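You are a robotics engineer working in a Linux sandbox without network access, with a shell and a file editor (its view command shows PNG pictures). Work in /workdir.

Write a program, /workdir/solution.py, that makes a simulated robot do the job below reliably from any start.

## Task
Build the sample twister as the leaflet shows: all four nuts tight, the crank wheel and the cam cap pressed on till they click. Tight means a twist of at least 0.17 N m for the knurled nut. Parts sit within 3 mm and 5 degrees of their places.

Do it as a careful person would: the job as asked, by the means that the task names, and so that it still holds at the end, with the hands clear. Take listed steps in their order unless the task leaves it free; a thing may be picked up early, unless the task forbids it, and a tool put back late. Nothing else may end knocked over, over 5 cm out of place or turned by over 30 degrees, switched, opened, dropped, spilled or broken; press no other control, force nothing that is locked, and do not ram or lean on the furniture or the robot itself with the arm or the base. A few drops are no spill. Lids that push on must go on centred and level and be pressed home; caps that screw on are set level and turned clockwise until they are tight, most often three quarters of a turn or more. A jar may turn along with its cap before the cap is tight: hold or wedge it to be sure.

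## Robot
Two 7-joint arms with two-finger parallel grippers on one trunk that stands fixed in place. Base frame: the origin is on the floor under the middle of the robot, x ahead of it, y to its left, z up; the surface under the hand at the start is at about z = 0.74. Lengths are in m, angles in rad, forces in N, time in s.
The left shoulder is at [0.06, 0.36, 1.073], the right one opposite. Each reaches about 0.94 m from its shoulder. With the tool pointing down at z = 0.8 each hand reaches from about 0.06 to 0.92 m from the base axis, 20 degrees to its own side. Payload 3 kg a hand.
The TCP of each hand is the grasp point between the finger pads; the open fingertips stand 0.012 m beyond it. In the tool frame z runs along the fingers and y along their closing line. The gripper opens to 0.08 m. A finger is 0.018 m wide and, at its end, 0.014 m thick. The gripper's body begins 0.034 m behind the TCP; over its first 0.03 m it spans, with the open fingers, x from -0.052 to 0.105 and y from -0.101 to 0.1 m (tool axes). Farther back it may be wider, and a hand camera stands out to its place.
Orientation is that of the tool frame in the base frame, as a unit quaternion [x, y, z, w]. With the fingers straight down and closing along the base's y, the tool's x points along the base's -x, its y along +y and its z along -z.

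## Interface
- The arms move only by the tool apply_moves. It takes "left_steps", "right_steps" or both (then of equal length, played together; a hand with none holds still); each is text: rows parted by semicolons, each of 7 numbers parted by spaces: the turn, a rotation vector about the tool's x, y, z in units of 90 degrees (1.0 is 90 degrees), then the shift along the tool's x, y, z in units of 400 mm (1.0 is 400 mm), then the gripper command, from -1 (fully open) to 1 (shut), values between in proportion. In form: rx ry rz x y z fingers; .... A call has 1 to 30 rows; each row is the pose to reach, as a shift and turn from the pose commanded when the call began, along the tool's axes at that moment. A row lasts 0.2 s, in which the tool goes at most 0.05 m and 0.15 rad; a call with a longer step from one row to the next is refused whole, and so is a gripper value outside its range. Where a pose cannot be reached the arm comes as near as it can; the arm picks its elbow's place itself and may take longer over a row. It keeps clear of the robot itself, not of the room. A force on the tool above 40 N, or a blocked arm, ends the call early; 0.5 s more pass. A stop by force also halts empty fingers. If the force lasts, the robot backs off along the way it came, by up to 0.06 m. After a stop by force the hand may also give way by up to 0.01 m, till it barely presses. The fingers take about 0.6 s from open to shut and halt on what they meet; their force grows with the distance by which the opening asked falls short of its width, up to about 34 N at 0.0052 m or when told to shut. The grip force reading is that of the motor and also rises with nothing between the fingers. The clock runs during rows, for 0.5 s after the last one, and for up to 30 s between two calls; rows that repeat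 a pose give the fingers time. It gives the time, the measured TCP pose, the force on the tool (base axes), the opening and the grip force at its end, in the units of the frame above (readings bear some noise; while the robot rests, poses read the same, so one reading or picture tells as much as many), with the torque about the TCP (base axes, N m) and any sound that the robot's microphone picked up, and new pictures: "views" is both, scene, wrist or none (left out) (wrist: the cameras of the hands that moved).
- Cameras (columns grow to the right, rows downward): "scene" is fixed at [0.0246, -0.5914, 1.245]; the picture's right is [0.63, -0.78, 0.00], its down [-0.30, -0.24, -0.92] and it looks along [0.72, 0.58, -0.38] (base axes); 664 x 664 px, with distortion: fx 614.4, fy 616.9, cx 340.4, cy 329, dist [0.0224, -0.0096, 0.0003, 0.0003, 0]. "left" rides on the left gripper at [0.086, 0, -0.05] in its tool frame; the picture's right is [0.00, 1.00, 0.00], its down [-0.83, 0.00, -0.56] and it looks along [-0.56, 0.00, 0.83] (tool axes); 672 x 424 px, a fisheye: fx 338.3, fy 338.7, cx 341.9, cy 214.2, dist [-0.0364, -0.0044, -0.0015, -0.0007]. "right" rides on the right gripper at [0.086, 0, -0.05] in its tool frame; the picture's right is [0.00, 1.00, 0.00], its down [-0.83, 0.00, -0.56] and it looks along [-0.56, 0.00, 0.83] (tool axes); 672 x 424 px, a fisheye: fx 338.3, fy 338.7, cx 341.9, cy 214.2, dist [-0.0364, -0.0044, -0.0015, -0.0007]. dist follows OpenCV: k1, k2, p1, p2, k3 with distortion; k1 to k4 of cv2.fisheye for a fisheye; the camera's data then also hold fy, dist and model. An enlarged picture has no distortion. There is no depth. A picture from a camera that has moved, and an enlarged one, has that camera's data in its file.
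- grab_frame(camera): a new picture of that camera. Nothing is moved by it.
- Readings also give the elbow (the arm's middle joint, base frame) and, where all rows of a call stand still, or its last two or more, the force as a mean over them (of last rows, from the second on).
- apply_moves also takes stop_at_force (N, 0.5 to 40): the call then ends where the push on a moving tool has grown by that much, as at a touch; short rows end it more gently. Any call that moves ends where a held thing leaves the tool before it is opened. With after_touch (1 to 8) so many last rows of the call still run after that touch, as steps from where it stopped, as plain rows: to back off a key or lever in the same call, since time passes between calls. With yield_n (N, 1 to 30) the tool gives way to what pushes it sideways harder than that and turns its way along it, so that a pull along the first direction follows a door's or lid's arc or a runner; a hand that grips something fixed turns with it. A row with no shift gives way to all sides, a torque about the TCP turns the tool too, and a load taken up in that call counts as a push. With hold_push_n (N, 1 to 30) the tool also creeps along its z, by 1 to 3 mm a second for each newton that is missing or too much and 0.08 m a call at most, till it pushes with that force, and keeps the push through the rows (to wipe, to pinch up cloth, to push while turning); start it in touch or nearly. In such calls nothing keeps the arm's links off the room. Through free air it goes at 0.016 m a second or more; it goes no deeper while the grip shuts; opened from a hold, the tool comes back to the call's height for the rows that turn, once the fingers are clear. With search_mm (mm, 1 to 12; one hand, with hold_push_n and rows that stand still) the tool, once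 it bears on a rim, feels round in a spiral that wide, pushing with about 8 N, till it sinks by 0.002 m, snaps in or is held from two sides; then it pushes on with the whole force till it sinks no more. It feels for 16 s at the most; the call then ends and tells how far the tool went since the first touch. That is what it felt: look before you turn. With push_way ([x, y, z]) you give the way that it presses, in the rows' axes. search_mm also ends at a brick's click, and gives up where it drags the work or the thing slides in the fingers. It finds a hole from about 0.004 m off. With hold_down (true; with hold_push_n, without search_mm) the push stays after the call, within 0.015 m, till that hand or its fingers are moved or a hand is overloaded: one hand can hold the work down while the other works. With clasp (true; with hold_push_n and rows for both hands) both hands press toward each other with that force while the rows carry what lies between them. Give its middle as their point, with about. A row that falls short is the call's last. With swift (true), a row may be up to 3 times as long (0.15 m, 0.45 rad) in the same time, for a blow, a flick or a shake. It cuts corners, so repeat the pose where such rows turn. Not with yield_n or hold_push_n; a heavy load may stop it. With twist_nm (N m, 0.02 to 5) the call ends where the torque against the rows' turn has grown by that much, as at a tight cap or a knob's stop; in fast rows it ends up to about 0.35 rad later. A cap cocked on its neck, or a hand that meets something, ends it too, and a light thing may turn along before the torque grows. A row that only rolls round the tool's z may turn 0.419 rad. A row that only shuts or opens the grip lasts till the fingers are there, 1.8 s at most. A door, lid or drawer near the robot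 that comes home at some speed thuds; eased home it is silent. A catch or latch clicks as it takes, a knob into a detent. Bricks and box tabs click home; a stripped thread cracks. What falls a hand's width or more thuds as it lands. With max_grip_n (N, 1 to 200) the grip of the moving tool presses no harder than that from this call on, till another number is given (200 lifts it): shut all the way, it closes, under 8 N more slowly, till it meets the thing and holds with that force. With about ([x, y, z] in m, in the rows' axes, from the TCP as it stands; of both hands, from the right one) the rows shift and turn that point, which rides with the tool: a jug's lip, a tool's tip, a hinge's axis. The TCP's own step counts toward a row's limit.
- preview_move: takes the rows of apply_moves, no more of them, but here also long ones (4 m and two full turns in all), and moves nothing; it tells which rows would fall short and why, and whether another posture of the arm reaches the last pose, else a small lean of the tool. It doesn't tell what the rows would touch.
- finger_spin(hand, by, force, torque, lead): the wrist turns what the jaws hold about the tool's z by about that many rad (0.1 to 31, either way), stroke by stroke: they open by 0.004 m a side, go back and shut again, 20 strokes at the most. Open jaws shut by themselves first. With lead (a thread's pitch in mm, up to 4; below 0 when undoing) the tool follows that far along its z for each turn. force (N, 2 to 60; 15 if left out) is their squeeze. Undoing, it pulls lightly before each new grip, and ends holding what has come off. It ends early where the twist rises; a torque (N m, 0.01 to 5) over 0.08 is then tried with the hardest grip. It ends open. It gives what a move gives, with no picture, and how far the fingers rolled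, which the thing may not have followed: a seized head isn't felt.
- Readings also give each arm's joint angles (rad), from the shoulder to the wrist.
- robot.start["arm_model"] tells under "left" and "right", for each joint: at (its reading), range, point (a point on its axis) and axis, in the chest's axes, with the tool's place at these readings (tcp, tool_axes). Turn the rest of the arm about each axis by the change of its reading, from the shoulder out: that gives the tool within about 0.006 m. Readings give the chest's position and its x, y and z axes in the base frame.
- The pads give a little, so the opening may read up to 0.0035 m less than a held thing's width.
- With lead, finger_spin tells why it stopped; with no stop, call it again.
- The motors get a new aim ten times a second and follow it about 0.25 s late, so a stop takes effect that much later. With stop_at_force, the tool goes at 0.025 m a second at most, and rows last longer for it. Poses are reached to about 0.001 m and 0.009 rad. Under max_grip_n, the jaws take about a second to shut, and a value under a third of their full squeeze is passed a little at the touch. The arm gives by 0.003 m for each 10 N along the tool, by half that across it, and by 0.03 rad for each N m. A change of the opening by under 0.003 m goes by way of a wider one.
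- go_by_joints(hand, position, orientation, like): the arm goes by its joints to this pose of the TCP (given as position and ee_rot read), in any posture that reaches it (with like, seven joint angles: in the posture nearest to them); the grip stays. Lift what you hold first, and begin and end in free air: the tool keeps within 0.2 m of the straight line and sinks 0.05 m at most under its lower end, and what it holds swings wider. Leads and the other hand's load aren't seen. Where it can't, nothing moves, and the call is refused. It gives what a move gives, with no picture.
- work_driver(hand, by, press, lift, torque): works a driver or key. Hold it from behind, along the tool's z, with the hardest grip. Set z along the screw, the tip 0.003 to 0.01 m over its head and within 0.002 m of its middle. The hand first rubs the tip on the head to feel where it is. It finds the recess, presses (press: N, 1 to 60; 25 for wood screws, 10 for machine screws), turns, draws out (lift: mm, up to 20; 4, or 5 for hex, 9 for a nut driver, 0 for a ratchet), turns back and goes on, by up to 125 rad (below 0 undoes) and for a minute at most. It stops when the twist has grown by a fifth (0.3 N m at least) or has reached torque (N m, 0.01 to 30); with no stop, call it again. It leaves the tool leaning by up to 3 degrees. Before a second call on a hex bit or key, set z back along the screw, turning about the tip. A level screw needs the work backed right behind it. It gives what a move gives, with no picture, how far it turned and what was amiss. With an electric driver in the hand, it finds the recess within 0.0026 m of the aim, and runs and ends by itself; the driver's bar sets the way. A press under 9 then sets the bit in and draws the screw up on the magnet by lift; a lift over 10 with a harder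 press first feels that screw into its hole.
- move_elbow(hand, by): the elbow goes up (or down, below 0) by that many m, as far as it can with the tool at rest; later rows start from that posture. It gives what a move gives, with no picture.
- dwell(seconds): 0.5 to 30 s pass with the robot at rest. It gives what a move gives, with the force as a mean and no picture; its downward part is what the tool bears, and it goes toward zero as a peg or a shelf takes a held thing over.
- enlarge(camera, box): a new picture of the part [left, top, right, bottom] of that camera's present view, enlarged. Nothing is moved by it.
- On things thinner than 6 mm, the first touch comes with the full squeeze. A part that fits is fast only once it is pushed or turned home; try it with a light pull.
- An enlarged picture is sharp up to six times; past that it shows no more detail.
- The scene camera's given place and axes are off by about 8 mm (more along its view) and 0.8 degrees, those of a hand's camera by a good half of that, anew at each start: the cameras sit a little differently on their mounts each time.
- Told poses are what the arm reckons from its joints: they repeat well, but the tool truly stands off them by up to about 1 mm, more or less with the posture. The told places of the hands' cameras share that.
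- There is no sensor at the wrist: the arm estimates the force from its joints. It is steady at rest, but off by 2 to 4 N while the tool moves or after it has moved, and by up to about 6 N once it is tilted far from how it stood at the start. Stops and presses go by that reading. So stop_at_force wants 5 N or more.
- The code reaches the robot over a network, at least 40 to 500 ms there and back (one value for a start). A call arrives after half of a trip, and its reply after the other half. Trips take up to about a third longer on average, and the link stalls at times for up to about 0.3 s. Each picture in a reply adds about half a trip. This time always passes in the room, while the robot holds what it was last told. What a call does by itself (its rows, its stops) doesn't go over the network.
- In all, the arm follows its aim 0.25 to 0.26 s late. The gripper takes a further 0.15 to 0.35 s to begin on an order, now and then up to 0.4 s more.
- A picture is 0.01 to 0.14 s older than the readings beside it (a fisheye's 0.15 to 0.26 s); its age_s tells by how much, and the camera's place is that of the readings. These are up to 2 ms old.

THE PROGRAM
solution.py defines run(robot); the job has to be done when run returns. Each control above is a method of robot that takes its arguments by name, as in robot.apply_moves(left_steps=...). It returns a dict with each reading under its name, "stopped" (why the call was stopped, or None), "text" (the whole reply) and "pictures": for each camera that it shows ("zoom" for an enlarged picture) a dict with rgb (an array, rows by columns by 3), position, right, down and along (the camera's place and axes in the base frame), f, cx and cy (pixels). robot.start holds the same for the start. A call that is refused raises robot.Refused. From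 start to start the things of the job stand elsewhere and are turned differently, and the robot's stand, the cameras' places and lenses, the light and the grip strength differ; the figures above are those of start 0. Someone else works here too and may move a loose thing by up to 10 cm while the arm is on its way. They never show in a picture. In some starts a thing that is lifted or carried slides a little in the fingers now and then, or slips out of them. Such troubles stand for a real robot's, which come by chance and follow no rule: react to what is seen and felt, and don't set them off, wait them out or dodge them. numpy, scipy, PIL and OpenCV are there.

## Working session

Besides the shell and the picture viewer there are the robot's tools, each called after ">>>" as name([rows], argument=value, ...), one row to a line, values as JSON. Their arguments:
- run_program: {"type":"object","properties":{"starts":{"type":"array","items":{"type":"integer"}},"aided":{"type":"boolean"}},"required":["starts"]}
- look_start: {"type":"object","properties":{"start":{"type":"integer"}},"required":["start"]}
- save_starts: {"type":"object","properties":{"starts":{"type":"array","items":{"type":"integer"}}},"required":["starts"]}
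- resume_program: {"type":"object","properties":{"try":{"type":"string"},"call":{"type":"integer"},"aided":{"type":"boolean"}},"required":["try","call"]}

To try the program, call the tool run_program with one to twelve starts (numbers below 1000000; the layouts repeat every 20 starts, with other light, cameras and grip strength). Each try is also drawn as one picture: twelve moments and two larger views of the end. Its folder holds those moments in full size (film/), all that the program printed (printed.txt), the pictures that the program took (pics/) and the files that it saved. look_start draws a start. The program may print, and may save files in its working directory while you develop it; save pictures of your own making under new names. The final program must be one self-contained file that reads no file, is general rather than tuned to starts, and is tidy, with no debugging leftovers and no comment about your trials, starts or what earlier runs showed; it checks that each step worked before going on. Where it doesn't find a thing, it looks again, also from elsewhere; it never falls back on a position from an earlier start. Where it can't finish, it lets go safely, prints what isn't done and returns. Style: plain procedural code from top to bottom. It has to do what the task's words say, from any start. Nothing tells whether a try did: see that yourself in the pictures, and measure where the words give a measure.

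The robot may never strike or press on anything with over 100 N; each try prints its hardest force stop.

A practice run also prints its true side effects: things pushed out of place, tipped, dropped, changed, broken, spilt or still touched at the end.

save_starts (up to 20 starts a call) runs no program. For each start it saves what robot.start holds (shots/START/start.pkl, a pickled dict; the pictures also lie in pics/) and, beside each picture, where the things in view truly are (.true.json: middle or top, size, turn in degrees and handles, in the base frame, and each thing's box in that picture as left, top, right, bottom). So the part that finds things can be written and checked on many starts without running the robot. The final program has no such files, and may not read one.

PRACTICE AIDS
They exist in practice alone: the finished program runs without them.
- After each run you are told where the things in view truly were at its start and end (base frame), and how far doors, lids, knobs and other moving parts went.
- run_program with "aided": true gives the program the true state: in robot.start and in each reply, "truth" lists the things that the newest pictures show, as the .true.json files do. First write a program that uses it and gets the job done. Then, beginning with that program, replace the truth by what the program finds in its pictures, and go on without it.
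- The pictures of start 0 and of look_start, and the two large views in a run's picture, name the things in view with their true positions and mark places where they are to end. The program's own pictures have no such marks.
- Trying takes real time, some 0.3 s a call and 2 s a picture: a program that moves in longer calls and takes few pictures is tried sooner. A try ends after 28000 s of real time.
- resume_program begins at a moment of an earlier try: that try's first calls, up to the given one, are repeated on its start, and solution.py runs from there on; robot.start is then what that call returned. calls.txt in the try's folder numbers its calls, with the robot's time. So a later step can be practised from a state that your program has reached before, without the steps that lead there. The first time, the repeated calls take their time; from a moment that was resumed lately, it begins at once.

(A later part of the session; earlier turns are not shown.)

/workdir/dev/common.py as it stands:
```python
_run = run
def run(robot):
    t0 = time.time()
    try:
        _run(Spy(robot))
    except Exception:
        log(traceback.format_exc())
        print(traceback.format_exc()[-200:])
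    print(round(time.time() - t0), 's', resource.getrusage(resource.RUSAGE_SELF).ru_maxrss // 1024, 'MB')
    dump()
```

View /workdir/pics/a.png

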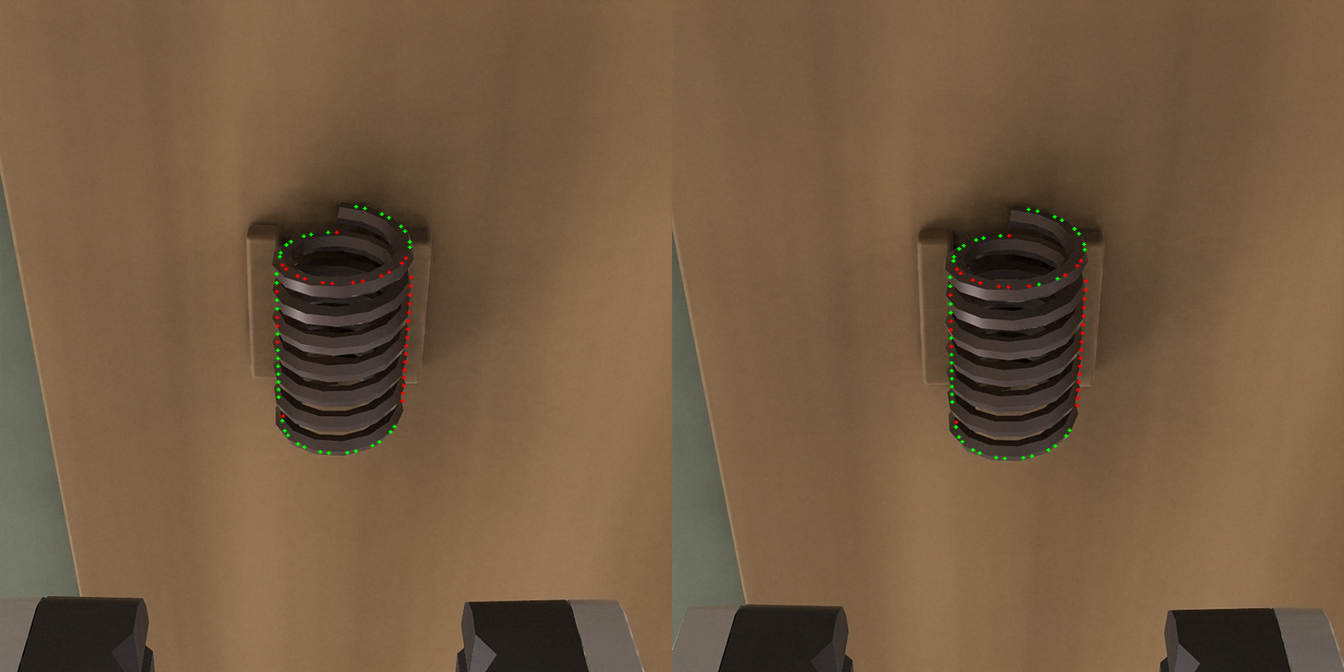

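```bash
cd /workdir && ls && wc -l src/*.py && cat dev/build.sh && cat src/g_grip.py
```

```text
__pycache__
dev
pics
runs
shots
solution.py
src
start0
  333 src/a_base.py
   92 src/b_motion.py
  346 src/c_vision.py
  224 src/d_find.py
  103 src/e_bed.py
  214 src/f_lost.py
  333 src/g_grip.py
  195 src/h_mount.py
   59 src/i_build.py
 1899 total
#!/bin/bash
# build.sh [devfile]: without a dev file, the final program
cd /workdir
if [ -n "$1" ]; then cat src/*.py dev/hooks.py dev/common.py "$1" > solution.py; else cat src/*.py | grep -v "^ *log(" > solution.py; fi
python3 -m py_compile solution.py && wc -l solution.py


# ---------------------------------------------------------------- picking up

# How each part is gripped to be fitted: the TCP in the part's frame, the hand's yaws there with the
# best one first, the width between the pads, and the fingers' opening on their way to it and from it.
GRIPS = {
    "block": ((0, 0, 34), (90,), 20, 34),
    "cover": ((0, 0, 24), (90,), 20, 34),
    "shaft": ((0, 0, 5), (180, 0), 14, 30),
    "nut": ((0, 0, 14.5), (90,), 24.4, 38),
    "wheel": ((6.2, 0, 5), (180,), 58, 74),
    "slide": ((0, 0, 34), (0, 180), 58, 74),
    "spring": ((0, 0, 7), (0,), 19.2, 32),
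    "jaw": ((0, -2.8, 18.5), (90,), 50, 64),
    "lever": ((0, 0, 16), (90, 270), 30, 44),
    "cap": ((0, 0, 16), (90,), 18, 32),
}
CLOSE_UP = np.array([6, 6, 0.7, 0.15, 0.15, 6])


def choose_grip(hand, part, lie):
    """The grip for fitting a part that has the pose lie, and the twin that it is gripped as; or None."""
    place, yaws, _, width = GRIPS[part["kind"]]
    choices = []
    for rank, yaw in enumerate(yaws):
        for twin in twins(part["kind"]):
            grip = twin @ hand_pose(place, yaw)
            T = lie @ grip
            if T[2, 2] < -0.975 and within_reach(hand, T):
                cost = max(abs(wrap(hand_yaw(T) + 15 * SIDE[hand])), 20) + 100 * rank + 2e4 * (1 + T[2, 2])
                choices.append((cost, grip, twin))
    for _, grip, twin in sorted(choices, key=lambda choice: choice[0]):
        if not collides(lie @ grip, width, others_than(part)):
            return grip, twin
    return None


def take_hold(hand, part, grip, thickness):
    """Comes down on a part and shuts the fingers on it."""
    T = part["pose"] @ grip
    move(hand, raised(T, 30), rest=1)
    if move(hand, T, step=5, stop_at_force=8) or abs(set_fingers(hand, 0) - thickness + 1) > 3.5:
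        raise Lost
    part["held"], state["gripped"][hand] = inv(grip), opening(hand)


def pick_up(hand, part, grip):
    """Looks at a part from close by and grips it to be fitted."""
    kind = part["kind"]
    _, _, thickness, width = GRIPS[kind]
    set_fingers(hand, width)
    middle = carry_points(part["pose"], middle_of(kind))
    picture = look_from(hand, raised(part["pose"] @ grip, 60), middle, radius_of(kind) + 30)
    part["slack"] = CLOSE_UP
    if not follow(part, picture, others_than(part), 25) or collides(part["pose"] @ grip, width, others_than(part), 0):
        raise Lost
    log('close', brief(part))
    take_hold(hand, part, grip, thickness)


def let_go(hand, part, width):
    set_fingers(hand, width)
    part.pop("held", None)
    move(hand, raised(tool(hand), 60), step=20, rest=3)


# ---------------------------------------------------------------- setting up a part that lies badly

# Where else each part can be pinched: the closing line, the width, and points between the pads.
PINCHES = {
    "block": [(X, 20, [(0, y, z) for y in (-34, -20, 20, 34) for z in (10, 34)] + [(0, 0, 10), (0, 0, 24)]),
              (Z, 44, [(0, y, 22) for y in (-34, -22, 22, 34)])],
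    "cover": [(X, 20, [(0, y, 11) for y in (-34, -22, 22, 34)] + [(0, 0, 17)]),
              (Z, 22, [(0, y, 11) for y in (-34, -22, 22, 34)])],
    "shaft": [(Y, 14, [(0, 0, 0)]), (Y, 26, [(-32, 0, 0), (32, 0, 0)])],
    "nut": [(X, 24.4, [(0, 0, z) for z in (7.3, 10, 12.5)]), (Z, 15.6, [(0, 0, 7.8)])],
    "wheel": [(Y, 58, [(6.2, 0, 0), (8.6, 0, 0)])],
    "slide": [(Y, 58, [(x, 0, z) for x in (-26, 0, 26) for z in (10, 26)]),
              (X, 75, [(0, y, z) for y in (-18, 0, 18) for z in (10, 26)]),
              (Z, 52, [(x, 20, 26) for x in (-20, 0, 26)])],
    "spring": [(Y, 19.2, [(x, 0, 0) for x in (-7, 0, 7)]), (X, 34.4, [(0, 0, 0)])],
    "jaw": [(X, 50, [(0, y, 9.5) for y in (-2.5, 2.5)]), (Y, 13.2, [(x, 0, 9.5) for x in (-17, 0, 17)]),
            (Z, 15.8, [(x, y, 7.9) for x in (-17, 0, 17) for y in (-2.5, 2.5)])],
    "lever": [(X, 30, [(0, 0, 6.7)]), (X, 14, [(0, -40, 7)]), (Z, 13.4, [(0, 0, 6.7)])],
    "cap": [(X, 18, [(0, 0, z) for z in (5, 7.5, 10)]), (Z, 15.6, [(0, 0, 7.8)])],
}

# The ways to put a part down on the way to upright: the side that points up, the number of further
# moves that it then takes, and how many degrees off that lie it may be let go.
BAR_LIES = [(Z, 0, 18), (Y, 1, 6), (-Y, 1, 6), (X, 2, 12), (-X, 2, 12), (-Z, 2, 18)]
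LIES = {
    "block": BAR_LIES,
    "cover": BAR_LIES,
    "shaft": [(Z, 0, 0)],
    "nut": [(Z, 0, 24), (Y, 1, 18), (-Y, 1, 18), (-Z, 2, 18)],
    "wheel": [(Z, 0, 6), (X, 1, 24)],
    "slide": [(Z, 0, 12), (X, 1, 12), (-X, 1, 12), (Y, 1.5, 12), (-Y, 1.5, 12)],
    "spring": [(Z, 0, 30)],
    "jaw": [(Z, 0, 24), (Y, 1, 24), (-Y, 1, 24)],
    "lever": [(Z, 0, 12)],
    "cap": [(Z, 0, 24), (Y, 1, 18), (-Y, 1, 18), (-Z, 2, 18)],
}


@cache
def pinch_grips(kind):
    """All grips on a part, in its frame, with their widths and with how poor they are."""
    grips, widths, costs = [], [], []
    for axis, width, points in PINCHES[kind]:
        for point, closing, ahead in product(points, (axis, -axis), circle(axis, 60)):
            turn = np.c_[np.cross(closing, ahead), closing, ahead]
            for aside, back in product((-4, 0, 4), (2, 5, 8)):
                grips.append(pose(point + turn @ (aside, 0, -back), turn))
                widths.append(width)
                costs.append(abs(aside) + (back - 2) ** 2 + norm(point - middle_of(kind)) / 4)
    return np.array(grips), np.array(widths), np.array(costs)


def lowest_points(poses, points):
    return np.concatenate([(batch[:, 2, :3] @ points.T).min(1) + batch[:, 2, 3]
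                           for batch in np.array_split(poses, len(poses) // 2000 + 1)])


def ways_to_turn(kind, T, below=3):
    """Yields the ways to take a part that lies at T and to put it down, the best first.

    Each has the grip and its width; for a level bench at the origin, the hand's pose as it lets go and
    the pose that the part then sinks into; and the number of further moves, which is under below."""
    grips, widths, grip_costs = pinch_grips(kind)
    hand_points = corners(gripper_shape(widths.max() + 8))
    moves, ways = [], [np.zeros((0, 3))]
    for twin in twins(kind):
        picks = T @ twin @ grips
        usable = np.flatnonzero((picks[:, 2, 2] < -0.45) & (abs(picks[:, 2, 1]) < 0.6))
        usable = usable[lowest_points(picks[usable], hand_points) > bench_height(T[:3, 3])[0] + 1]
        pick_costs = grip_costs + 40 * picks[:, 2, 2] + 80 * abs(picks[:, 2, 1]) - 20 * twin[2, 2] * (kind == "wheel")
        for (up, further, most), axis in product(LIES[kind], (X, Y, Z)):
            chosen = usable[abs(grips[usable, :3, 1] @ axis) > 0.9]
            if further < below and up @ axis == 0 and len(chosen):
                lie = pose(turn=np.array([axis, np.cross(up, axis), up]))
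                for tilt in range(-most, most + 1, 6):
                    drop = resting(pose(turn=rot("x", tilt)) @ lie, kind)
                    places = drop @ grips[chosen]
                    good = (places[:, 2, 2] < -0.3) & (lowest_points(places, hand_points) > 2)
                    costs = 150 * further + 2 * abs(tilt) + pick_costs[chosen] + 40 * places[:, 2, 2]
                    ways.append(np.c_[costs, chosen, np.full(len(chosen), len(moves))][good])
                    moves.append((twin, drop, resting(lie, kind), further))
    ways = np.vstack(ways)
    for _, i, j in ways[np.argsort(ways[:, 0])].astype(int):
        twin, drop, lie, further = moves[j]
        yield twin @ grips[i], widths[i], drop @ grips[i], lie @ inv(twin), further


def taken_places(part):
    """Where on the bench there is something other than a part."""
    return KDTree(np.vstack([surface_points(thing)[::3] for thing in others_than(part)] + state["cradles"])[:, :2])


def roominess(hand, spots, taken):
    """How good places are to work at: with room round them and near the middle of a hand's side."""
    return np.minimum(taken.query(spots[..., :2])[0], 100) - 0.15 * norm(spots[..., :2] - (700, 150 * SIDE[hand]), axis=-1)


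def free_spots(hand, taken):
    """The best level places to put a part down at."""
    spots = np.array([(x, y * SIDE[hand], 0.0) for x in range(620, 831, 15) for y in range(-120, 481, 15)])
    spots[:, 2] = bench_height(spots)
    level = np.all([bench_height(spots + 30 * way) == spots[:, 2] for way in circle(Z, 8)], 0)
    merit = roominess(hand, spots, taken)
    merit[~level | [not within_reach(hand, hand_pose(spot + (15, 0, 10))) for spot in spots]] = -np.inf
    chosen = []
    for _ in range(6):
        chosen.append(spots[merit.argmax()])
        merit[norm(spots - chosen[-1], axis=1) < 60] = -np.inf
    return chosen


def has_room(kind, T, taken):
    points = carry_points(T, np.vstack([own_surface(kind)[::3], corners(SHAPES[kind], 8)]))
    return np.ptp(bench_height(points)) == 0 and on_bench(points, 25).all() and taken.query(points[:, :2])[0].min() > 5


def hand_fits(hand, T, width, things):
    """Whether a hand can come straight down to T, and stays off the leaflet and the wall."""
    x, y, _ = carry_points(T, corners(gripper_shape(width))).T
    return (within_reach(hand, T) and not ((y > 620) | (y > 170) & (x > 925)).any()
            and not any(collides(raised(T, height), width, things) for height in (0, 12, 28)))


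def can_go_on(fitter, part, T, further):
    """Whether a part that is put down at T can be taken for its next move."""
    if further == 0:
        return choose_grip(fitter, part, T) is not None
    picks = [(T @ grip, thickness) for grip, thickness, *_ in islice(ways_to_turn(part["kind"], T, further), 0, 40, 2)]
    return any(pick[0, 2] > -0.3 and abs(wrist_turn(hand, pick)) < 160
               and hand_fits(hand, pick, min(thickness + 16, 80), others_than(part))
               for pick, thickness in picks for hand in HANDS)


def plan_turn(fitter, part, skip):
    """How to move a part so that it stands upright where the fitter's hand can take it, or nearer to that."""
    kind, others, taken = part["kind"], others_than(part), taken_places(part)
    frames = [(rank / 3, pose(spot, rot("z", yaw)))
              for rank, spot in enumerate(free_spots(fitter, taken)) for yaw in range(0, 360, 30)]
    deadline, tried, fits = time.process_time() + 60, set(), {}
    for grip, thickness, place, lie, further in ways_to_turn(kind, part["pose"]):
        pick, width = part["pose"] @ grip, min(thickness + 16, 80)
        for hand in (fitter, HANDS[fitter == "left"]):
            gist = hand, further, *np.round(5 * np.r_[pick[:3, 1], pick[:3, 2], place[:3, 2]])
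            if gist in tried or time.process_time() > deadline:
                continue
            if (hand, grip.tobytes()) not in fits:
                fits[hand, grip.tobytes()] = hand_fits(hand, pick, width, others + [part])
            if not fits[hand, grip.tobytes()]:
                continue
            tried.add(gist)
            way_there = route(hand, tool(hand), pick)
            if not can_follow(hand, way_there):
                continue
            costs = [rank + abs(wrist_turn(hand, T @ place)) / 150 - 2 * (T @ place)[0, 2] for rank, T in frames]
            for _, frame in (frames[i] for i in np.argsort(costs)):
                if (has_room(kind, frame @ lie, taken) and hand_fits(hand, frame @ place, width, others)
                        and can_go_on(fitter, part, frame @ lie, further)
                        and can_follow(hand, way_there + route(hand, pick, frame @ place, CLEAR + radius_of(kind)))):
                    if skip == 0:
                        return hand, grip, thickness, frame @ place, frame @ lie
                    skip -= 1
                    break
    return None


def turn_over(part, hand, grip, thickness, T, rest):
    """Takes a part with a grip and lets it go at the hand's pose T, so that it sinks into the pose rest."""
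    log('turn', hand, thickness, 'pick', (part["pose"] @ grip)[:3, 2:].T.ravel(), 'place', T[:3, 2:].T.ravel(), rest[2, :3])
    width = min(thickness + 16, 80)
    take_turn(hand)
    set_fingers(hand, width)
    travel(hand, raised(part["pose"] @ grip, 40))
    take_hold(hand, part, grip, thickness)
    move(hand, raised(tool(hand), 20), step=10)
    travel(hand, raised(T, 12), rest=1, clear=CLEAR + radius_of(part["kind"]))
    move(hand, raised(T, -0.5), step=3, stop_at_force=6)
    part["pose"] = rest
    let_go(hand, part, width)
    if not inspect(part, carry_points(rest, middle_of(part["kind"]))):
        raise Lost


def clashes(thing, others):
    """How many points of a thing lie in others or in the boards, and points of the others in it."""
    points = surface_points(thing)
    return (points[:, 2] < bench_height(points) - 3).sum() + sum(
        inside(SHAPES[a["kind"]], carry_points(inv(a["pose"]), surface_points(b)), -1).sum()
        for other in others for a, b in ((thing, other), (other, thing)))


def free_shifts(fitter, part):
    """The straight shifts for which a part has a free way, those that give it most room first."""
    others, taken, shifts = others_than(part), taken_places(part), []
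    allowed = clashes(part, others) + 2
    for way in circle(Z, 16):
        for length in range(5, 131, 5):
            moved = dict(part, pose=pose(length * way) @ part["pose"])
            if clashes(moved, others) > allowed or not on_bench(surface_points(moved), 15).all():
                break
            middle = carry_points(moved["pose"], middle_of(part["kind"]))
            if length in (35, 65, 95, 125) and (way[0] < -0.5 or within_reach(fitter, hand_pose(middle))):
                shifts.append((roominess(fitter, middle, taken) - 0.1 * length, (length - 5) * way))
    return [shift for _, shift in sorted(shifts, key=lambda entry: -entry[0])]


def ways_to_push(fitter, part):
    """Yields hands, poses from which their shut fingers might push a part, and the shifts to push it by."""
    points = surface_points(part)
    middle = carry_points(part["pose"], middle_of(part["kind"]))
    hands = sorted(HANDS, key=lambda hand: -SIDE[hand] * middle[1])
    heights = [height for height in (4, 11, 18) if height < np.ptp(points[:, 2]) - 1]
    for aside, shift in product((0, 9, -9, 18, -18), free_shifts(fitter, part)):
        way = shift / norm(shift)
        aim = middle + aside * np.cross(Z, way)
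        in_line = points[abs(np.cross(points - aim, way)[:, 2]) < 12]
        heading = np.degrees(np.arctan2(way[1], way[0]))
        yaws = sorted(range(-150, 181, 30), key=lambda yaw: (abs(yaw) > 90, abs(wrap(2 * (yaw - heading)))))
        for lean, height, hand, yaw in product((0, 30, -25), heights, hands, yaws) if len(in_line) else ():
            run_up = 20 + ((aim - in_line) @ way).max()
            tip = np.r_[aim[:2], points[:, 2].min() + height + abs(lean) / 6] - run_up * way
            yield hand, hand_pose(tip, yaw, lean) @ pose(-FINGERTIP * Z), shift


def push_aside(fitter, part):
    """Pushes a part to a place with more room. Tells whether there was a way to."""
    others = others_than(part)
    for hand, start, shift in ways_to_push(fitter, part):
        way = shift / norm(shift)
        path = [pose(share * (shift + 10 * way)) @ start for share in np.linspace(0, 1, 6)]
        if (hand_fits(hand, start, 0, [part]) and all(hand_fits(hand, T, 0, others) for T in path)
                and can_follow(hand, route(hand, tool(hand), start) + path[-1:])):
            log('nudge', hand, start[:3, 3], shift, start[:3, 2], round(hand_yaw(start)))
            take_turn(hand)
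            set_fingers(hand, 0)
            travel(hand, raised(start, 40))
            if not move(hand, start, step=5, stop_at_force=8):
                move(hand, path[-1], step=5, stop_at_force=12)
            move(hand, pose(-5 * way) @ tool(hand), raised(tool(hand), 60), step=20)
            part["pose"] = pose(shift) @ part["pose"]
            find_part(part)
            return True
    return False


def clear_neighbour(fitter, part, distance):
    """Takes away the nearest loose part within a distance of a part. Tells whether there was one to take."""
    surface = KDTree(surface_points(part))
    gaps = [(surface.query(surface_points(other))[0].min(), other) for other in loose_parts()
            if other is not part and other["kind"] not in AXIS_HEIGHT]
    for gap, other in sorted(gaps, key=lambda entry: entry[0]):
        if gap < distance and (plan := plan_turn(fitter, other, 0)):
            try:
                turn_over(other, *plan)
            except Lost:
                recover(other)
            return True
    return False


def put_aside(hand, part):
    """Lays a held part down at a free place."""
    spot = free_spots(hand, taken_places(part))[0]
    T = pose(spot) @ resting(tool(hand) @ part["held"], part["kind"]) @ inv(part["held"])
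    travel(hand, raised(T, 15), clear=CLEAR + radius_of(part["kind"]))
    move(hand, T, step=3, stop_at_force=6)
    let_go(hand, part, opening(hand) + 14)
```

```bash
cd /workdir && cat src/h_mount.py src/i_build.py
```

```text
# ---------------------------------------------------------------- setting parts on their seats

# For each part: how far from its seat it first meets something, how far from it the push ends,
# and where it is held, from its seat, for the camera to see both.
SEATING = {
    "block": (80, 8, (0, 0, 108)),
    "shaft": (15.5, 0.5, (0, 0, 45)),
    "cover": (36, 4.5, (0, 0, 62)),
    "nut": (14, 6, (0, 0, 28)),
    "wheel": (15, 0.5, (-35, 0, 80)),
    "slide": (11, 0, (20, 0, 45)),
    "spring": (51, 4, (0, 65, 62)),
    "jaw": (16, 0.5, (0, 0, 40)),
    "lever": (26, 0.5, (0, 0, 42)),
    "cap": (13, 0.5, (0, 0, 30)),
}
FASTENED = ("nut", "wheel", "cap")      # these are turned or pressed home once they are on
NUT_TORQUE = 0.3         # N m
IN_FINGERS = np.array([3, 0.4, 3, 0.4, 4, 0.6])
IN_GROOVES = np.array([0.1, 0.4, 3, 0.4, 0.5, 0.6])      # the pads' grooves centre the cap
SLIDES = [(x, 0, z, 0, turn, 0) for x in (0, -6, 6) for z in (0, 6) for turn in (0, -12, 12)]


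def measure_held(part, picture, others):
    """Fits a held part to a picture, trying the ways in which it may have slid if it does not fit well."""
    trials, part["slack"] = [], IN_GROOVES if part["kind"] == "cap" else IN_FINGERS
    for slide in SLIDES:
        trials.append(dict(part, pose=picture["tool"] @ from_vector(slide) @ part["held"]))
        fit(trials[-1:], [picture], others)
        if trials[0]["support"] > ENOUGH.get(part["kind"], 0.45) * 1.5:
            break
    best = max(trials, key=lambda trial: trial["support"] + 0.2 * (trial is trials[0]))
    part.update(pose=best["pose"], held=inv(picture["tool"]) @ best["pose"])


def sight(hand, part, base, seat):
    """Brings a held part near its seat on base and measures both in one picture."""
    for _ in range(4):
        held = part["held"]
        travel(hand, base["pose"] @ pose(SEATING[part["kind"]][2]) @ seat @ inv(held), rest=3)
        picture = take_picture(hand, (2 * tool(hand) @ held + base["pose"] @ seat)[:3, 3] / 3, 90)
        measure_held(part, picture, others_than(part))
        trial = dict(base, slack=CLOSE_UP)
        fit([part, trial], [picture], others_than(part, base))
        part["held"] = inv(picture["tool"]) @ part["pose"]
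        log('sight', brief(part), brief(trial), 'slid', to_vector(part["held"] @ inv(held)), 'base', to_vector(inv(base["pose"]) @ trial["pose"]))
        if not seen_well(trial):
            locate_bed(hand)
            continue
        put_bed(trial["pose"] @ inv(base["pose"]) @ state["bed"]["pose"])
        if same_place(part["kind"], part["held"], held, 4, 5):
            return


def push_along(hand, way, distance):
    """Goes slowly along a way till it has gone the distance or sticks. Tells what is left."""
    start = tool(hand)[:3, 3]
    left = distance
    for _ in range(6):
        limit = 8 if distance - left < 8 else 12
        move(hand, pose(way * left) @ tool(hand), step=2, stop_at_force=limit)
        before, left = left, distance - (tool(hand)[:3, 3] - start) @ way
        if before - left < 0.7 or left < 1:
            break
    return left


def leeway(kind):
    """How far short of its end a push may stop with the part on all the same."""
    return 5 if kind in FASTENED else 2.5


def way_on(kind, base):
    return -base["pose"][:3, 0] if kind == "wheel" else -Z


def under_way(part, base, seat):
    """Whether a part is on its seat or has begun to go onto it."""
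    kind, goal = part["kind"], base["pose"] @ seat
    way = way_on(kind, base)
    left = (goal - part["pose"])[:3, 3] @ way
    return left < SEATING[kind][0] and same_place(kind, pose(left * way) @ part["pose"], goal, 2.5, 7)


def slip_on(hand, part, base, seat):
    """Leads a held part onto its seat. Where it sticks, tries again a little to one side."""
    entry, gap, _ = SEATING[part["kind"]]
    for aside, side in [(0, 0), (0, 0), *product((1.3, 2.6), range(4))]:
        sight(hand, part, base, seat)
        way = way_on(part["kind"], base)
        T = pose(aside * circle(way, 4)[side]) @ base["pose"] @ seat @ inv(part["held"])
        before = pose(-(entry + 14) * way) @ T
        move(hand, raised(before, max(0, tool(hand)[2, 3] - before[2, 3])))
        for distance, step in ((14, 20), (7, 4), (3, 2)):
            move(hand, pose(-(entry + distance) * way) @ T, step=step)
        left = push_along(hand, way, (T - tool(hand))[:3, 3] @ way - gap)
        log('left', round(left, 1), 'off aim', to_vector(inv(pose(-gap * way) @ T) @ tool(hand)))
        if left <= leeway(part["kind"]):
            return
        move(hand, pose(-(entry + 14 - gap - left) * way) @ tool(hand), step=10)
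    raise Stuck(f"a {part['kind']} does not go on")


def press_home(hand, way):
    """Pushes ever harder till the click is heard."""
    for limit in (12, 15, 18, 22):
        if not state["heard"]:
            move(hand, pose(8 * way) @ tool(hand), step=1, stop_at_force=limit)
    return bool(state["heard"])


def spin(hand, angle, squeeze, torque):
    """Turns a nut between the fingers by an angle in rad. Tells whether the twist rose to the torque."""
    reply = command("finger_spin", hand=hand, by=angle, force=squeeze, torque=torque, lead=1.0)
    return "rose to the torque" in (reply["stopped"] or "")


def tighten(hand, part):
    """Runs a nut down its thread till the twist has twice risen well over what is asked."""
    place, _, _, width = GRIPS["nut"]
    square = hand_pose(carry_points(tool(hand) @ part["held"], place), hand_yaw(tool(hand)))
    if not same_place("nut", square, tool(hand), 1.5, 2):
        set_fingers(hand, width)
        move(hand, square, step=3)
        set_fingers(hand, 0)
    sure = np.clip(0.011 * state["readings"][hand + "_grip_force"], 0.2, NUT_TORQUE)      # what the pads bear
    return any(spin(hand, 31, 22, sure) and (spin(hand, 1, 60, NUT_TORQUE) or spin(hand, 1, 60, sure))
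               for _ in range(6))


def on_seat(part, goal):
    return same_place(part["kind"], part["pose"], goal, 3, 5)


def check_seat(hand, part, base, seat):
    """Whether a part that has just been let go is seen on its seat, from there or else from other sides."""
    centre = carry_points(base["pose"] @ seat, middle_of(part["kind"]))
    views = [view_pose(centre, 180, yaw_of(base["pose"]) + turn) for turn in (90, 135, 45)]
    for view in views if part["kind"] == "spring" else [tool(hand)] + views:
        picture = look_from(hand, view, centre, 90)
        part.update(pose=base["pose"] @ seat, slack=np.array([2, 2, 2, 2, 2, 3.0]))
        trial = dict(base, slack=CLOSE_UP)
        fit([part, trial], [picture], others_than(part, base))
        log('check', brief(part), brief(trial), to_vector(inv(trial["pose"] @ seat) @ part["pose"]))
        part["pose"] = base["pose"] @ inv(trial["pose"]) @ part["pose"]
        if seen_well(part) and on_seat(part, base["pose"] @ seat):
            return True
    return False


def fit_part(hand, part, base, place, grip, twin):
    """Takes a part to its seat, or on from where it has stopped on it, makes it fast and lets go."""
    kind, seat = part["kind"], pose(place) @ inv(twin)
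    begun = under_way(part, base, seat)
    pick_up(hand, part, grip)
    state["heard"] = ""
    way = way_on(kind, base)
    to_go = (base["pose"] @ seat - part["pose"])[:3, 3] @ way - SEATING[kind][1]
    if not begun or push_along(hand, way, to_go + 1) > leeway(kind) + 1:
        move(hand, pose(-20 * (way if begun else -Z)) @ tool(hand), step=10)
        slip_on(hand, part, base, seat)
    if kind == "nut":
        part["loose"] = not tighten(hand, part)
    elif kind in FASTENED:
        part["loose"] = not press_home(hand, way)
    let_go(hand, part, GRIPS[kind][3])
    if not check_seat(hand, part, base, seat):
        raise Lost


def mount(hand, part, base, place):
    """Fetches a part and fits it at a place on base, wherever it has got to meanwhile."""
    part["loose"] = part["kind"] in FASTENED
    failures = 0
    log('=====', part["kind"])
    if part["astray"]:
        find_part(part)
    for _ in range(20):
        if on_seat(part, base["pose"] @ pose(place)) and not part["loose"]:
            part["fitted"] = True
            return
        try:
            if grip := choose_grip(hand, part, part["pose"]):
                fit_part(hand, part, base, place, *grip)
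            elif plan := plan_turn(hand, part, failures // 2 % 3):
                turn_over(part, *plan)
            elif not (clear_neighbour(hand, part, 35) or push_aside(hand, part) or clear_neighbour(hand, part, 110)):
                raise Stuck(f"a {part['kind']} lies where it cannot be taken")
        except Lost:
            log('LOST', part["kind"])
            failures += 1
            recover(part)
    raise Stuck(f"a {part['kind']} could not be fitted")


# ---------------------------------------------------------------- the leaflet's steps

STEPS = ([("right", "block", "bed", (x, 0, DECK)) for x in (60, 125)]
         + [("right", "shaft", "bed", (92.5, 0, 60))]
         + [("right", "cover", "bed", (x, 0, 60)) for x in (60, 125)]
         + [("right", "nut", "bed", (x, y, 82)) for x, y in STUDS]
         + [("right", "wheel", "bed", (154.8, 0, 60)),
            ("left", "slide", "bed", (-91.8, -11.1, DECK)),
            ("left", "spring", "bed", (-35.8, 0, 25.8)),
            ("left", "jaw", "slide", (0, 4.2, 36)),
            ("left", "lever", "slide", (0, PIN, 39.1)),
            ("left", "cap", "slide", (0, PIN, 52.5))])


def next_part(hand, kind):
    """The loose part of a kind that lies nearest to the robot and to the bed."""
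    return min((t for t in state["things"] if t["kind"] == kind and not t["fitted"]),
               key=lambda t: (t["astray"], t["pose"][0, 3] + SIDE[hand] * t["pose"][1, 3]))


def prepare():
    """Finds the boards, the parts and the bed, and draws the bed near."""
    if not any(survey_bench(x) for x in (600, 560, 650)):
        raise Stuck("the two boards are not to be seen")
    for board in state["boards"]:
        if not any(survey_board(board, yaw) for yaw in (0, 25, -25)):
            raise Stuck("the parts on a board are not to be seen")
    state["cradles"] = [surface_points(thing)[::4] for thing in others_than() if thing["kind"] in AXIS_HEIGHT]
    state["bed"] = new_thing("bed", pose((840, 40, TABLE), rot("z", -90)))
    state["things"].append(state["bed"])
    draw_bed_near()


def clear_hands():
    """Lays down what a hand may still hold, and takes both hands away."""
    for hand, part in product(HANDS, state["things"]):
        if state["gripped"][hand] and "held" in part:
            with suppress(Lost):
                put_aside(hand, part)
    for hand in HANDS:
        state["gripped"][hand] = 0
        take_turn(hand)


def run(robot):
    start_up(robot)
    steps = list(STEPS)
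    try:
        prepare()
        while steps:
            hand, kind, base, place = steps[0]
            mount(hand, next_part(hand, kind), next(t for t in state["things"] if t["kind"] == base), place)
            steps.pop(0)
        print("The twister is built.")
    except (Stuck, robot.Refused) as trouble:
        print(f"Stopped: {trouble}. Not fitted: {', '.join(step[1] for step in steps)}.")
    clear_hands()
```

```bash
cd /workdir && cat src/a_base.py src/b_motion.py
```

```text
"""Builds the sample twister. Lengths are in mm, angles in degrees, poses are 4 x 4 matrices."""
import time
from contextlib import suppress
from functools import cache
from itertools import islice, product

import cv2
import numpy as np
from numpy.linalg import inv, norm
from scipy.linalg import block_diag
from scipy.ndimage import gaussian_filter
from scipy.spatial import KDTree
from scipy.spatial.transform import Rotation

HANDS = ("left", "right")
SIDE = {"left": 1, "right": -1}
TABLE = 740.0            # height of the bench top
BOARD = 9.0              # thickness of the boards that the parts lie on
FINGERTIP = 12.0         # the fingertips stand this far beyond the TCP
X, Y, Z = np.eye(3)

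state = {}               # the robot, its last readings and all that has been seen of the bench


class Lost(Exception):
    """A part is not where it was thought to be, in the fingers or on the bench."""


class Stuck(Exception):
    """The job cannot be taken further."""


# ---------------------------------------------------------------- geometry

def pose(place=(0, 0, 0), turn=None):
    T = np.eye(4)
    T[:3, 3] = place
    if turn is not None:
        T[:3, :3] = turn
    return T


def rot(axis, angle):
    return Rotation.from_euler(axis, angle, degrees=True).as_matrix()


def from_vector(v):
    return pose(v[:3], Rotation.from_rotvec(v[3:], degrees=True).as_matrix())


def to_vector(T):
    return np.r_[T[:3, 3], Rotation.from_matrix(T[:3, :3]).as_rotvec(degrees=True)]


def carry_points(T, points):
    return np.asarray(points, float) @ T[:3, :3].T + T[:3, 3]


def raised(T, height):
    return pose((0, 0, height)) @ T


def wrap(angle):
    return (angle + 180) % 360 - 180


def yaw_of(T):
    return np.degrees(np.arctan2(T[1, 0] - T[0, 1], T[0, 0] + T[1, 1]))


def hand_pose(place, yaw=0, lean=0):
    """Fingers down. At yaw 0 they close along y with the camera at -x; lean points them to +x."""
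    return pose(place, rot("z", yaw) @ rot("y", -lean) @ np.diag([-1.0, 1, -1]))


def hand_yaw(T):
    return np.degrees(np.arctan2(-T[0, 1], T[1, 1]))


# ---------------------------------------------------------------- shapes of the parts
# A shape is a list of (form, a, b, radius). Boxes, whose edges are rounded by the radius, and rods
# are solid and show all their edges. A slab is a box that shows only its outline, a core is a box
# without edges, a tube is a rod that shows only its flanks, and lines and rims are edges alone.

BOXES, RODS = ("box", "slab", "core"), ("rod", "tube")


def piece(form, a, b, radius=0.0):
    return [(form, np.array(a, float), np.array(b, float), radius)]


def box(x0, x1, y0, y1, z0, z1, form="box", rounding=0.5):
    return piece(form, (x0, y0, z0), (x1, y1, z1), rounding)


def post(x, y, z0, z1, radius, form="rod"):
    return piece(form, (x, y, z0), (x, y, z1), radius)


def axle(x0, x1, radius, z=0, form="rod"):
    return piece(form, (x0, 0, z), (x1, 0, z), radius)


def rim(x, y, z, radius, axis=Z):
    return piece("rim", (x, y, z), axis, radius)


def lines(*points):
    return [p for a, b in zip(points, points[1:]) for p in piece("line", a, b)]


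def bearing_half(height, notch_z, notch_way):
    """A bar with two stud holes and a half-round seat in its top (-1) or bottom (1)."""
    arc = [(13.4 * np.cos(a), notch_z + notch_way * 13.4 * np.sin(a)) for a in np.linspace(0, np.pi, 11)]
    flat_z = height - notch_z
    profile = [(42, notch_z)] + arc + [(-42, notch_z), (-42, flat_z), (42, flat_z), (42, notch_z)]
    shape = box(-10, 10, -42, 42, *sorted((flat_z, notch_z + notch_way * 13.3)), "core")
    for s in (-1, 1):
        shape += box(-10, 10, *sorted((13.3 * s, 42 * s)), 0, height, "core")
        shape += lines(*[(10 * s, y, z) for y, z in profile])
        shape += rim(0, 30 * s, height, 3.4) + rim(0, 30 * s, 0, 3.4)
        for y, z in ((42, 0), (42, height), (13.3, notch_z)):
            shape += lines((-10, y * s, z), (10, y * s, z))
    return shape


def coil(way):
    """The outer edge of the spring's last turn at one of its ends."""
    return lines(*[(way * (17.2 - 4.6 * a / np.pi / 2), -way * 9.3 * np.sin(a), -9.3 * np.cos(a))
                   for a in np.linspace(0, 2 * np.pi, 15)])


HOOK = [(-65, 0, 0), (-80, 0, 0), (-85, 4.6, 0), (-90, 1, 0), (-87.5, -5, 0)]
STUDS = [(x, y) for x in (60, 125) for y in (30, -30)]
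STUD_TOP = 96.0
DECK = 16.0              # top of the bed's plate
PIN = -18.2              # y of the pin on the slide

SHAPES = {
    "bed": box(-145.4, 145.4, -52.3, 52.3, 2.1, DECK, "slab", 4.2)
    + box(-138, -129.8, -48.5, 26.5, DECK, 27.1, rounding=1.3)
    + box(-130, -52.5, -48.5, -40.5, DECK, 27.1, rounding=1.3)
    + box(-130, -52.5, 18.1, 26.5, DECK, 27.1, rounding=1.3)
    + box(-17.4, -5.2, -14.7, 14.7, DECK, 40, rounding=1.3)
    + box(-53.5, -17.4, -14.7, -10.5, DECK, 23.7, rounding=1.3)
    + box(-53.5, -17.4, 10.5, 14.7, DECK, 23.7, rounding=1.3)
    + [p for x, y in STUDS for p in post(x, y, DECK, 95, 3, "tube") + rim(x, y, STUD_TOP, 2)],
    "block": bearing_half(44, 44, -1),
    "cover": bearing_half(22, 0, 1),
    "shaft": axle(-64.9, 62.3, 7) + axle(62.3, 75.7, 4) + rim(76.9, 0, 0, 2.8, X)
    + [p for a, b in zip(HOOK, HOOK[1:]) for p in piece("tube", a, b, 1.25)]
    + [p for s in (-1, 1) for p in axle(*sorted((24.5 * s, 40.7 * s)), 13) + rim(41.8 * s, 0, 0, 12, X)
       + axle(*sorted((19.1 * s, 20.8 * s)), 15.45) + rim(17.9 * s, 0, 0, 14.2, X)],
    "nut": post(0, 0, 5.5, 14.85, 12.35) + post(0, 0, 0, 5.5, 7)
    + rim(0, 0, 0, 4) + rim(0, 0, 15.6, 11.5) + rim(0, 0, 15.6, 4.05) + rim(0, 0, 14.85, 3.2),
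    "wheel": axle(0, 12.5, 29.05) + axle(12.5, 17.3, 7.1) + axle(12.5, 43.5, 4.9, z=-20)
    + rim(0, 0, 0, 4, X),
    "slide": box(-37.5, 37.5, -29, 29, 0, 36, rounding=1.4) + box(-30, 36.6, 11.9, 29, 35.5, 51.8)
    + box(-30.3, 30.3, -6.6, -3.3, 35.5, 38.6, rounding=0.2)
    + box(-30.4, -25.8, -1.7, 11.9, 35.5, 40.6, rounding=0.2) + box(25.8, 30.4, -1.7, 11.9, 35.5, 40.6, rounding=0.2)
    + post(0, PIN, 35.5, 39.1, 9) + post(0, PIN, 39.1, 64, 4) + rim(0, PIN, 65.3, 2.8),
    "spring": axle(-12.6, 12.6, 9.6, form="tube") + coil(-1) + coil(1),
    "jaw": box(-25, 25, -6.6, 6.6, 0, 15.8, rounding=1.3),
    "lever": post(0, 0, 0, 13.4, 15) + rim(0, 0, 13.4, 4.3) + rim(0, 0, 0, 4.3)
    + piece("tube", (0, -15, 7), (0, -26, 7), 4.5) + piece("rod", (0, -26.1, 7), (0, -66.4, 7), 7),
    "cap": post(0, 0, 0, 13.5, 8.95) + post(0, 0, 13.5, 15.5, 6.8, "tube") + rim(0, 0, 15.6, 7) + rim(0, 0, 0, 4.5),
}

# The colour of each part, points inside it that show that colour, and the turn about its own z
# after which it looks the same (0 for any turn).
LOOKS = {
    "bed": ("blue", [(x, y, 14) for x in (-100, -30, 20, 90, 135) for y in (-25, 0, 38)], 360),
    "block": ("grey", [(x, y, 43) for x in (-5, 5) for y in (-38, -20, 20, 38)], 180),
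    "cover": ("grey", [(x, y, 21) for x in (-5, 5) for y in (-38, -15, 15, 38)], 180),
    "shaft": ("grey", [(x, 0, 2) for x in (-56, -33, -8, 0, 8, 33, 54)]
              + [(x, y, 0) for x in (66, 70, 74) for y in (-2.2, 2.2)], 360),
    "nut": ("brass", [(6, 0, 11), (-6, 0, 11), (0, 6, 11), (0, -6, 11)], 0),
    "wheel": ("red", [(6, y, z) for y in (-16, 0, 16) for z in (0, 16)], 360),
    "slide": ("blue", [(x, y, 25) for x in (-30, -18, 18, 30) for y in (-24, -16)], 360),
    "spring": ("dark", [(x, y, 0) for x in (-10, 0, 10) for y in (-4, 4)], 180),
    "jaw": ("brass", [(x, 0, 9) for x in (-20, -10, 0, 10, 20)], 180),
    "lever": ("grey", [(9, 0, 12), (-9, 0, 12), (0, 9, 12), (0, -33, 8), (0, -46, 8), (0, -59, 8)], 360),
    "cap": ("dark", [(4, 0, 9), (-4, 0, 9), (0, 4, 9), (0, -4, 9)], 0),
}
ROUND = {"shaft": 0, "wheel": 0, "spring": 0, "nut": 2, "cap": 2}      # round about this one of their axes
AXIS_HEIGHT = {"shaft": 15.5, "wheel": 29.1, "spring": 9.6}    # these have their origin on their axis

# Log(red / green) and log(blue / green) of the materials, in a picture that is balanced for white.
TINTS = {"green": (-0.15, -0.135), "wood": (0.15, -0.32), "brass": (0.24, -0.8), "red": (0.65, -0.1),
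         "blue": (-0.22, 0.18), "grey": (0.03, -0.05)}


def finger_shape(opening):
    shape = []
    for s in (-1, 1):
        for half, thickness, z0, z1 in ((9, 15, -6, FINGERTIP), (10, 21, -14, -5), (11, 28, -40, -13)):
            shape += box(-half, half, *sorted((s * opening / 2, s * (opening / 2 + thickness))), z0, z1, "core")
    return shape


def hand_shape(opening):
    """What the camera sees of its own hand, in the tool frame."""
    return finger_shape(opening) + box(-22, 22, -102, 102, -65, -34, "core")


def gripper_shape(opening):
    """The hand, the box on its back, the camera and the wrist, in the tool frame."""
    return (hand_shape(opening) + box(-32, 32, -104, 104, -110, -64, "core")
            + box(-52, -21, -17, 17, -110, -40, "core") + box(66, 106, -19, 19, -110, -33, "core")
            + box(-60, 60, -60, 60, -260, -110, "core"))


def solids(shape):
    return [solid for solid in shape if solid[0] in BOXES + RODS]


def corners(shape, grow=0.0):
    """The corners of the boxes of a shape and points round the ends of its rods."""
    points = []
    for form, a, b, radius in solids(shape):
        if form in BOXES:
            points.append(np.stack(np.meshgrid(*np.c_[a - grow, b + grow]), -1).reshape(8, 3))
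        else:
            axis = (b - a) / norm(b - a)
            points += [end + (radius + grow) * circle(axis, 16) for end in (a - grow * axis, b + grow * axis)]
    return np.vstack(points)


def circle(axis, count):
    """Unit vectors evenly spread round an axis."""
    u = np.cross(axis, Z if abs(axis[2]) < 0.9 else X)
    u /= norm(u)
    angle = np.linspace(0, 2 * np.pi, count, endpoint=False)[:, None]
    return np.cos(angle) * u + np.sin(angle) * np.cross(axis, u)


@cache
def middle_of(kind):
    points = corners(SHAPES[kind])
    return (points.min(0) + points.max(0)) / 2


@cache
def radius_of(kind):
    """The radius of the ball round a part's middle that holds all of it."""
    return norm(corners(SHAPES[kind]) - middle_of(kind), axis=1).max()


@cache
def twins(kind):
    """The turns of a part that make no difference to the twister."""
    turns = [pose(turn=rot("z", yaw)) for yaw in range(0, 360, LOOKS[kind][2] or 15)]
    if kind in AXIS_HEIGHT:
        turns = [turn @ pose(turn=rot("x", roll)) for turn in turns for roll in range(0, 360, 15)]
    if kind in ("jaw", "lever"):
        flip = pose(middle_of(kind), rot("y", 180)) @ pose(-middle_of(kind))
        turns += [turn @ flip for turn in turns]
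    return turns


def outline(shape, eye, spacing):
    """Points on the edges of a shape as seen from eye, and the edges' directions there."""
    points, ways = [], []

    def add_line(a, b):
        length = norm(b - a)
        count = max(1, int(length / spacing))
        share = 0.5 + ((np.arange(count) + 0.5) / count - 0.5) * max(0.5, 1 - 1.5 / length)
        points.append(a + share[:, None] * (b - a))
        ways.append(np.tile((b - a) / length, (count, 1)))

    def add_circle(centre, axis, radius):
        spokes = circle(axis, max(12, int(6.3 * radius / spacing)))
        points.append(centre + radius * spokes)
        ways.append(np.cross(axis, spokes))

    for form, a, b, radius in shape:
        if form == "line":
            add_line(a, b)
        elif form == "rim":
            add_circle(a, b, radius)
        elif form in ("box", "slab"):
            for i, j, k in ((0, 1, 2), (1, 2, 0), (2, 0, 1)):
                for signs in ((-1, -1), (-1, 1), (1, -1), (1, 1)):
                    inner = ((a + b) / 2)[[j, k]] + signs * ((b - a)[[j, k]] / 2 - radius)
                    facing = signs * (eye[[j, k]] - inner)
                    if facing.max() > 0 and (form == "box" or facing.min() < 0):
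                        out = abs(facing[::-1]) if facing.min() < 0 else np.ones(2)
                        start, end = a.copy(), b.copy()
                        start[[j, k]] = end[[j, k]] = inner + radius * (signs * out) / norm(out)
                        add_line(start, end)
        elif form in RODS:
            axis = (b - a) / norm(b - a)
            out = eye - a - axis * ((eye - a) @ axis)
            if norm(out) > radius:
                cos = radius / norm(out)
                out = out / norm(out)
                for s in (-1, 1):
                    flank = radius * (cos * out + s * np.sqrt(1 - cos ** 2) * np.cross(axis, out))
                    add_line(a + flank, b + flank)
            if form == "rod":
                add_circle(a, axis, radius)
                add_circle(b, axis, radius)
    return np.vstack(points), np.vstack(ways)


def hidden(shape, points, eye, skin=0.25):
    """Which points the solids of a shape hide from eye; skin shrinks the solids."""
    rays = eye - points
    lengths = norm(rays, axis=1)
    rays = rays / lengths[:, None] + 1e-9
    covered = np.zeros(len(points), bool)
    for form, a, b, radius in shape:
        if form in BOXES:
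            shrink = skin + 0.3 * radius * (form != "core")
            t0, t1 = (a + shrink - points) / rays, (b - shrink - points) / rays
            enter, leave = np.minimum(t0, t1).max(1), np.maximum(t0, t1).min(1)
        elif form in RODS:
            height = norm(b - a)
            axis = (b - a) / height
            along, speed = (points - a) @ axis, rays @ axis
            p, w = points - a - along[:, None] * axis, rays - speed[:, None] * axis
            ww, pw = (w * w).sum(1) + 1e-12, (p * w).sum(1)
            root = np.sqrt(np.maximum(pw ** 2 - ww * ((p * p).sum(1) - (radius - skin) ** 2), 0))
            t0, t1 = (skin - along) / speed, (height - skin - along) / speed
            enter = np.maximum((-pw - root) / ww, np.minimum(t0, t1))
            leave = np.minimum((-pw + root) / ww, np.maximum(t0, t1))
        else:
            continue
        covered |= (leave > np.maximum(enter, 0)) & (enter < lengths)
    return covered


# ---------------------------------------------------------------- moving the arms

def command(control, **arguments):
    """Calls one of the robot's controls and keeps the readings that it returns."""
    reply = getattr(state["robot"], control)(**arguments)
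    state["readings"].update(reply)
    state["heard"] += reply.get("heard") or ""
    return reply


def tool(hand):
    readings = state["readings"]
    return pose(np.array(readings[hand + "_position"]) * 1000,
                Rotation.from_quat(readings[hand + "_ee_rot"]).as_matrix())


def opening(hand):
    return state["readings"][hand + "_grip_width"] * 1000


def force(hand):
    return np.array(state["readings"][hand + "_force"])


def path_rows(start, goals, step, turn):
    rows = []
    for goal in goals:
        change = to_vector(inv(start) @ goal)
        count = int(np.ceil(max(norm(change[:3]) / step, norm(change[3:]) / turn) - 1e-6))
        rows += [start @ from_vector(change * (i + 1) / count) for i in range(count)]
        start = goal
    return rows or [start]


def rows_text(hand, start, rows):
    texts, turn = [], np.zeros(3)
    for row in rows:
        shift, short = np.split(to_vector(inv(start) @ row), 2)
        turn = min(short, short * (1 - 360 / (norm(short) + 1e-9)), key=lambda way: norm(way - turn))
        texts.append(" ".join(f"{v:.6f}" for v in (*turn / 90, *shift / 400, 1 - state["fingers"][hand] / 40)))
    return "; ".join(texts)


def move(hand, *goals, step=45.0, turn=8.0, rest=0, **options):
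    """Leads the TCP through the goals, step mm and turn degrees a row. Tells why it stopped early."""
    start = tool(hand)
    rows = path_rows(start, goals, step, turn)
    rows += rows[-1:] * rest
    for first in range(0, len(rows), 30):
        batch = rows[first:first + 30]
        reply = command("apply_moves", **{hand + "_steps": rows_text(hand, start, batch)}, **options)
        if opening(hand) < state["gripped"][hand] - 5 or "left the tool" in (reply["stopped"] or ""):
            if state["gripped"][hand]:
                raise Lost
        if reply["stopped"]:
            return reply["stopped"]
        start = batch[-1]
    return None


def ease_off(hand, aim):
    """Takes the strain off an arm that has been held back from its aim."""
    move(hand, tool(hand) @ inv(aim) @ tool(hand))


def set_fingers(hand, width, **options):
    """Opens the fingers to a width, or shuts them with 0, and returns the width that they reach."""
    state["fingers"][hand], state["gripped"][hand] = min(width, 80), 0
    move(hand, tool(hand), **options)
    return opening(hand)


def can_follow(hand, goals):
    """Whether the arm would reach all of the goals, one after the other."""
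    try:
        reply = state["robot"].preview_move(**{hand + "_steps": rows_text(hand, tool(hand), goals)})
    except state["robot"].Refused:
        return False
    return "every row is in reach" in reply["text"]


def shoulder(hand):
    return np.array([60, 360 * SIDE[hand], 1073])


def within_reach(hand, T):
    to_wrist = carry_points(T, (0, 0, -210)) - shoulder(hand)
    along = to_wrist @ T[:3, 2]
    across = norm(to_wrist - along * T[:3, 2])
    return np.hypot(along, across - 88) < 715
```

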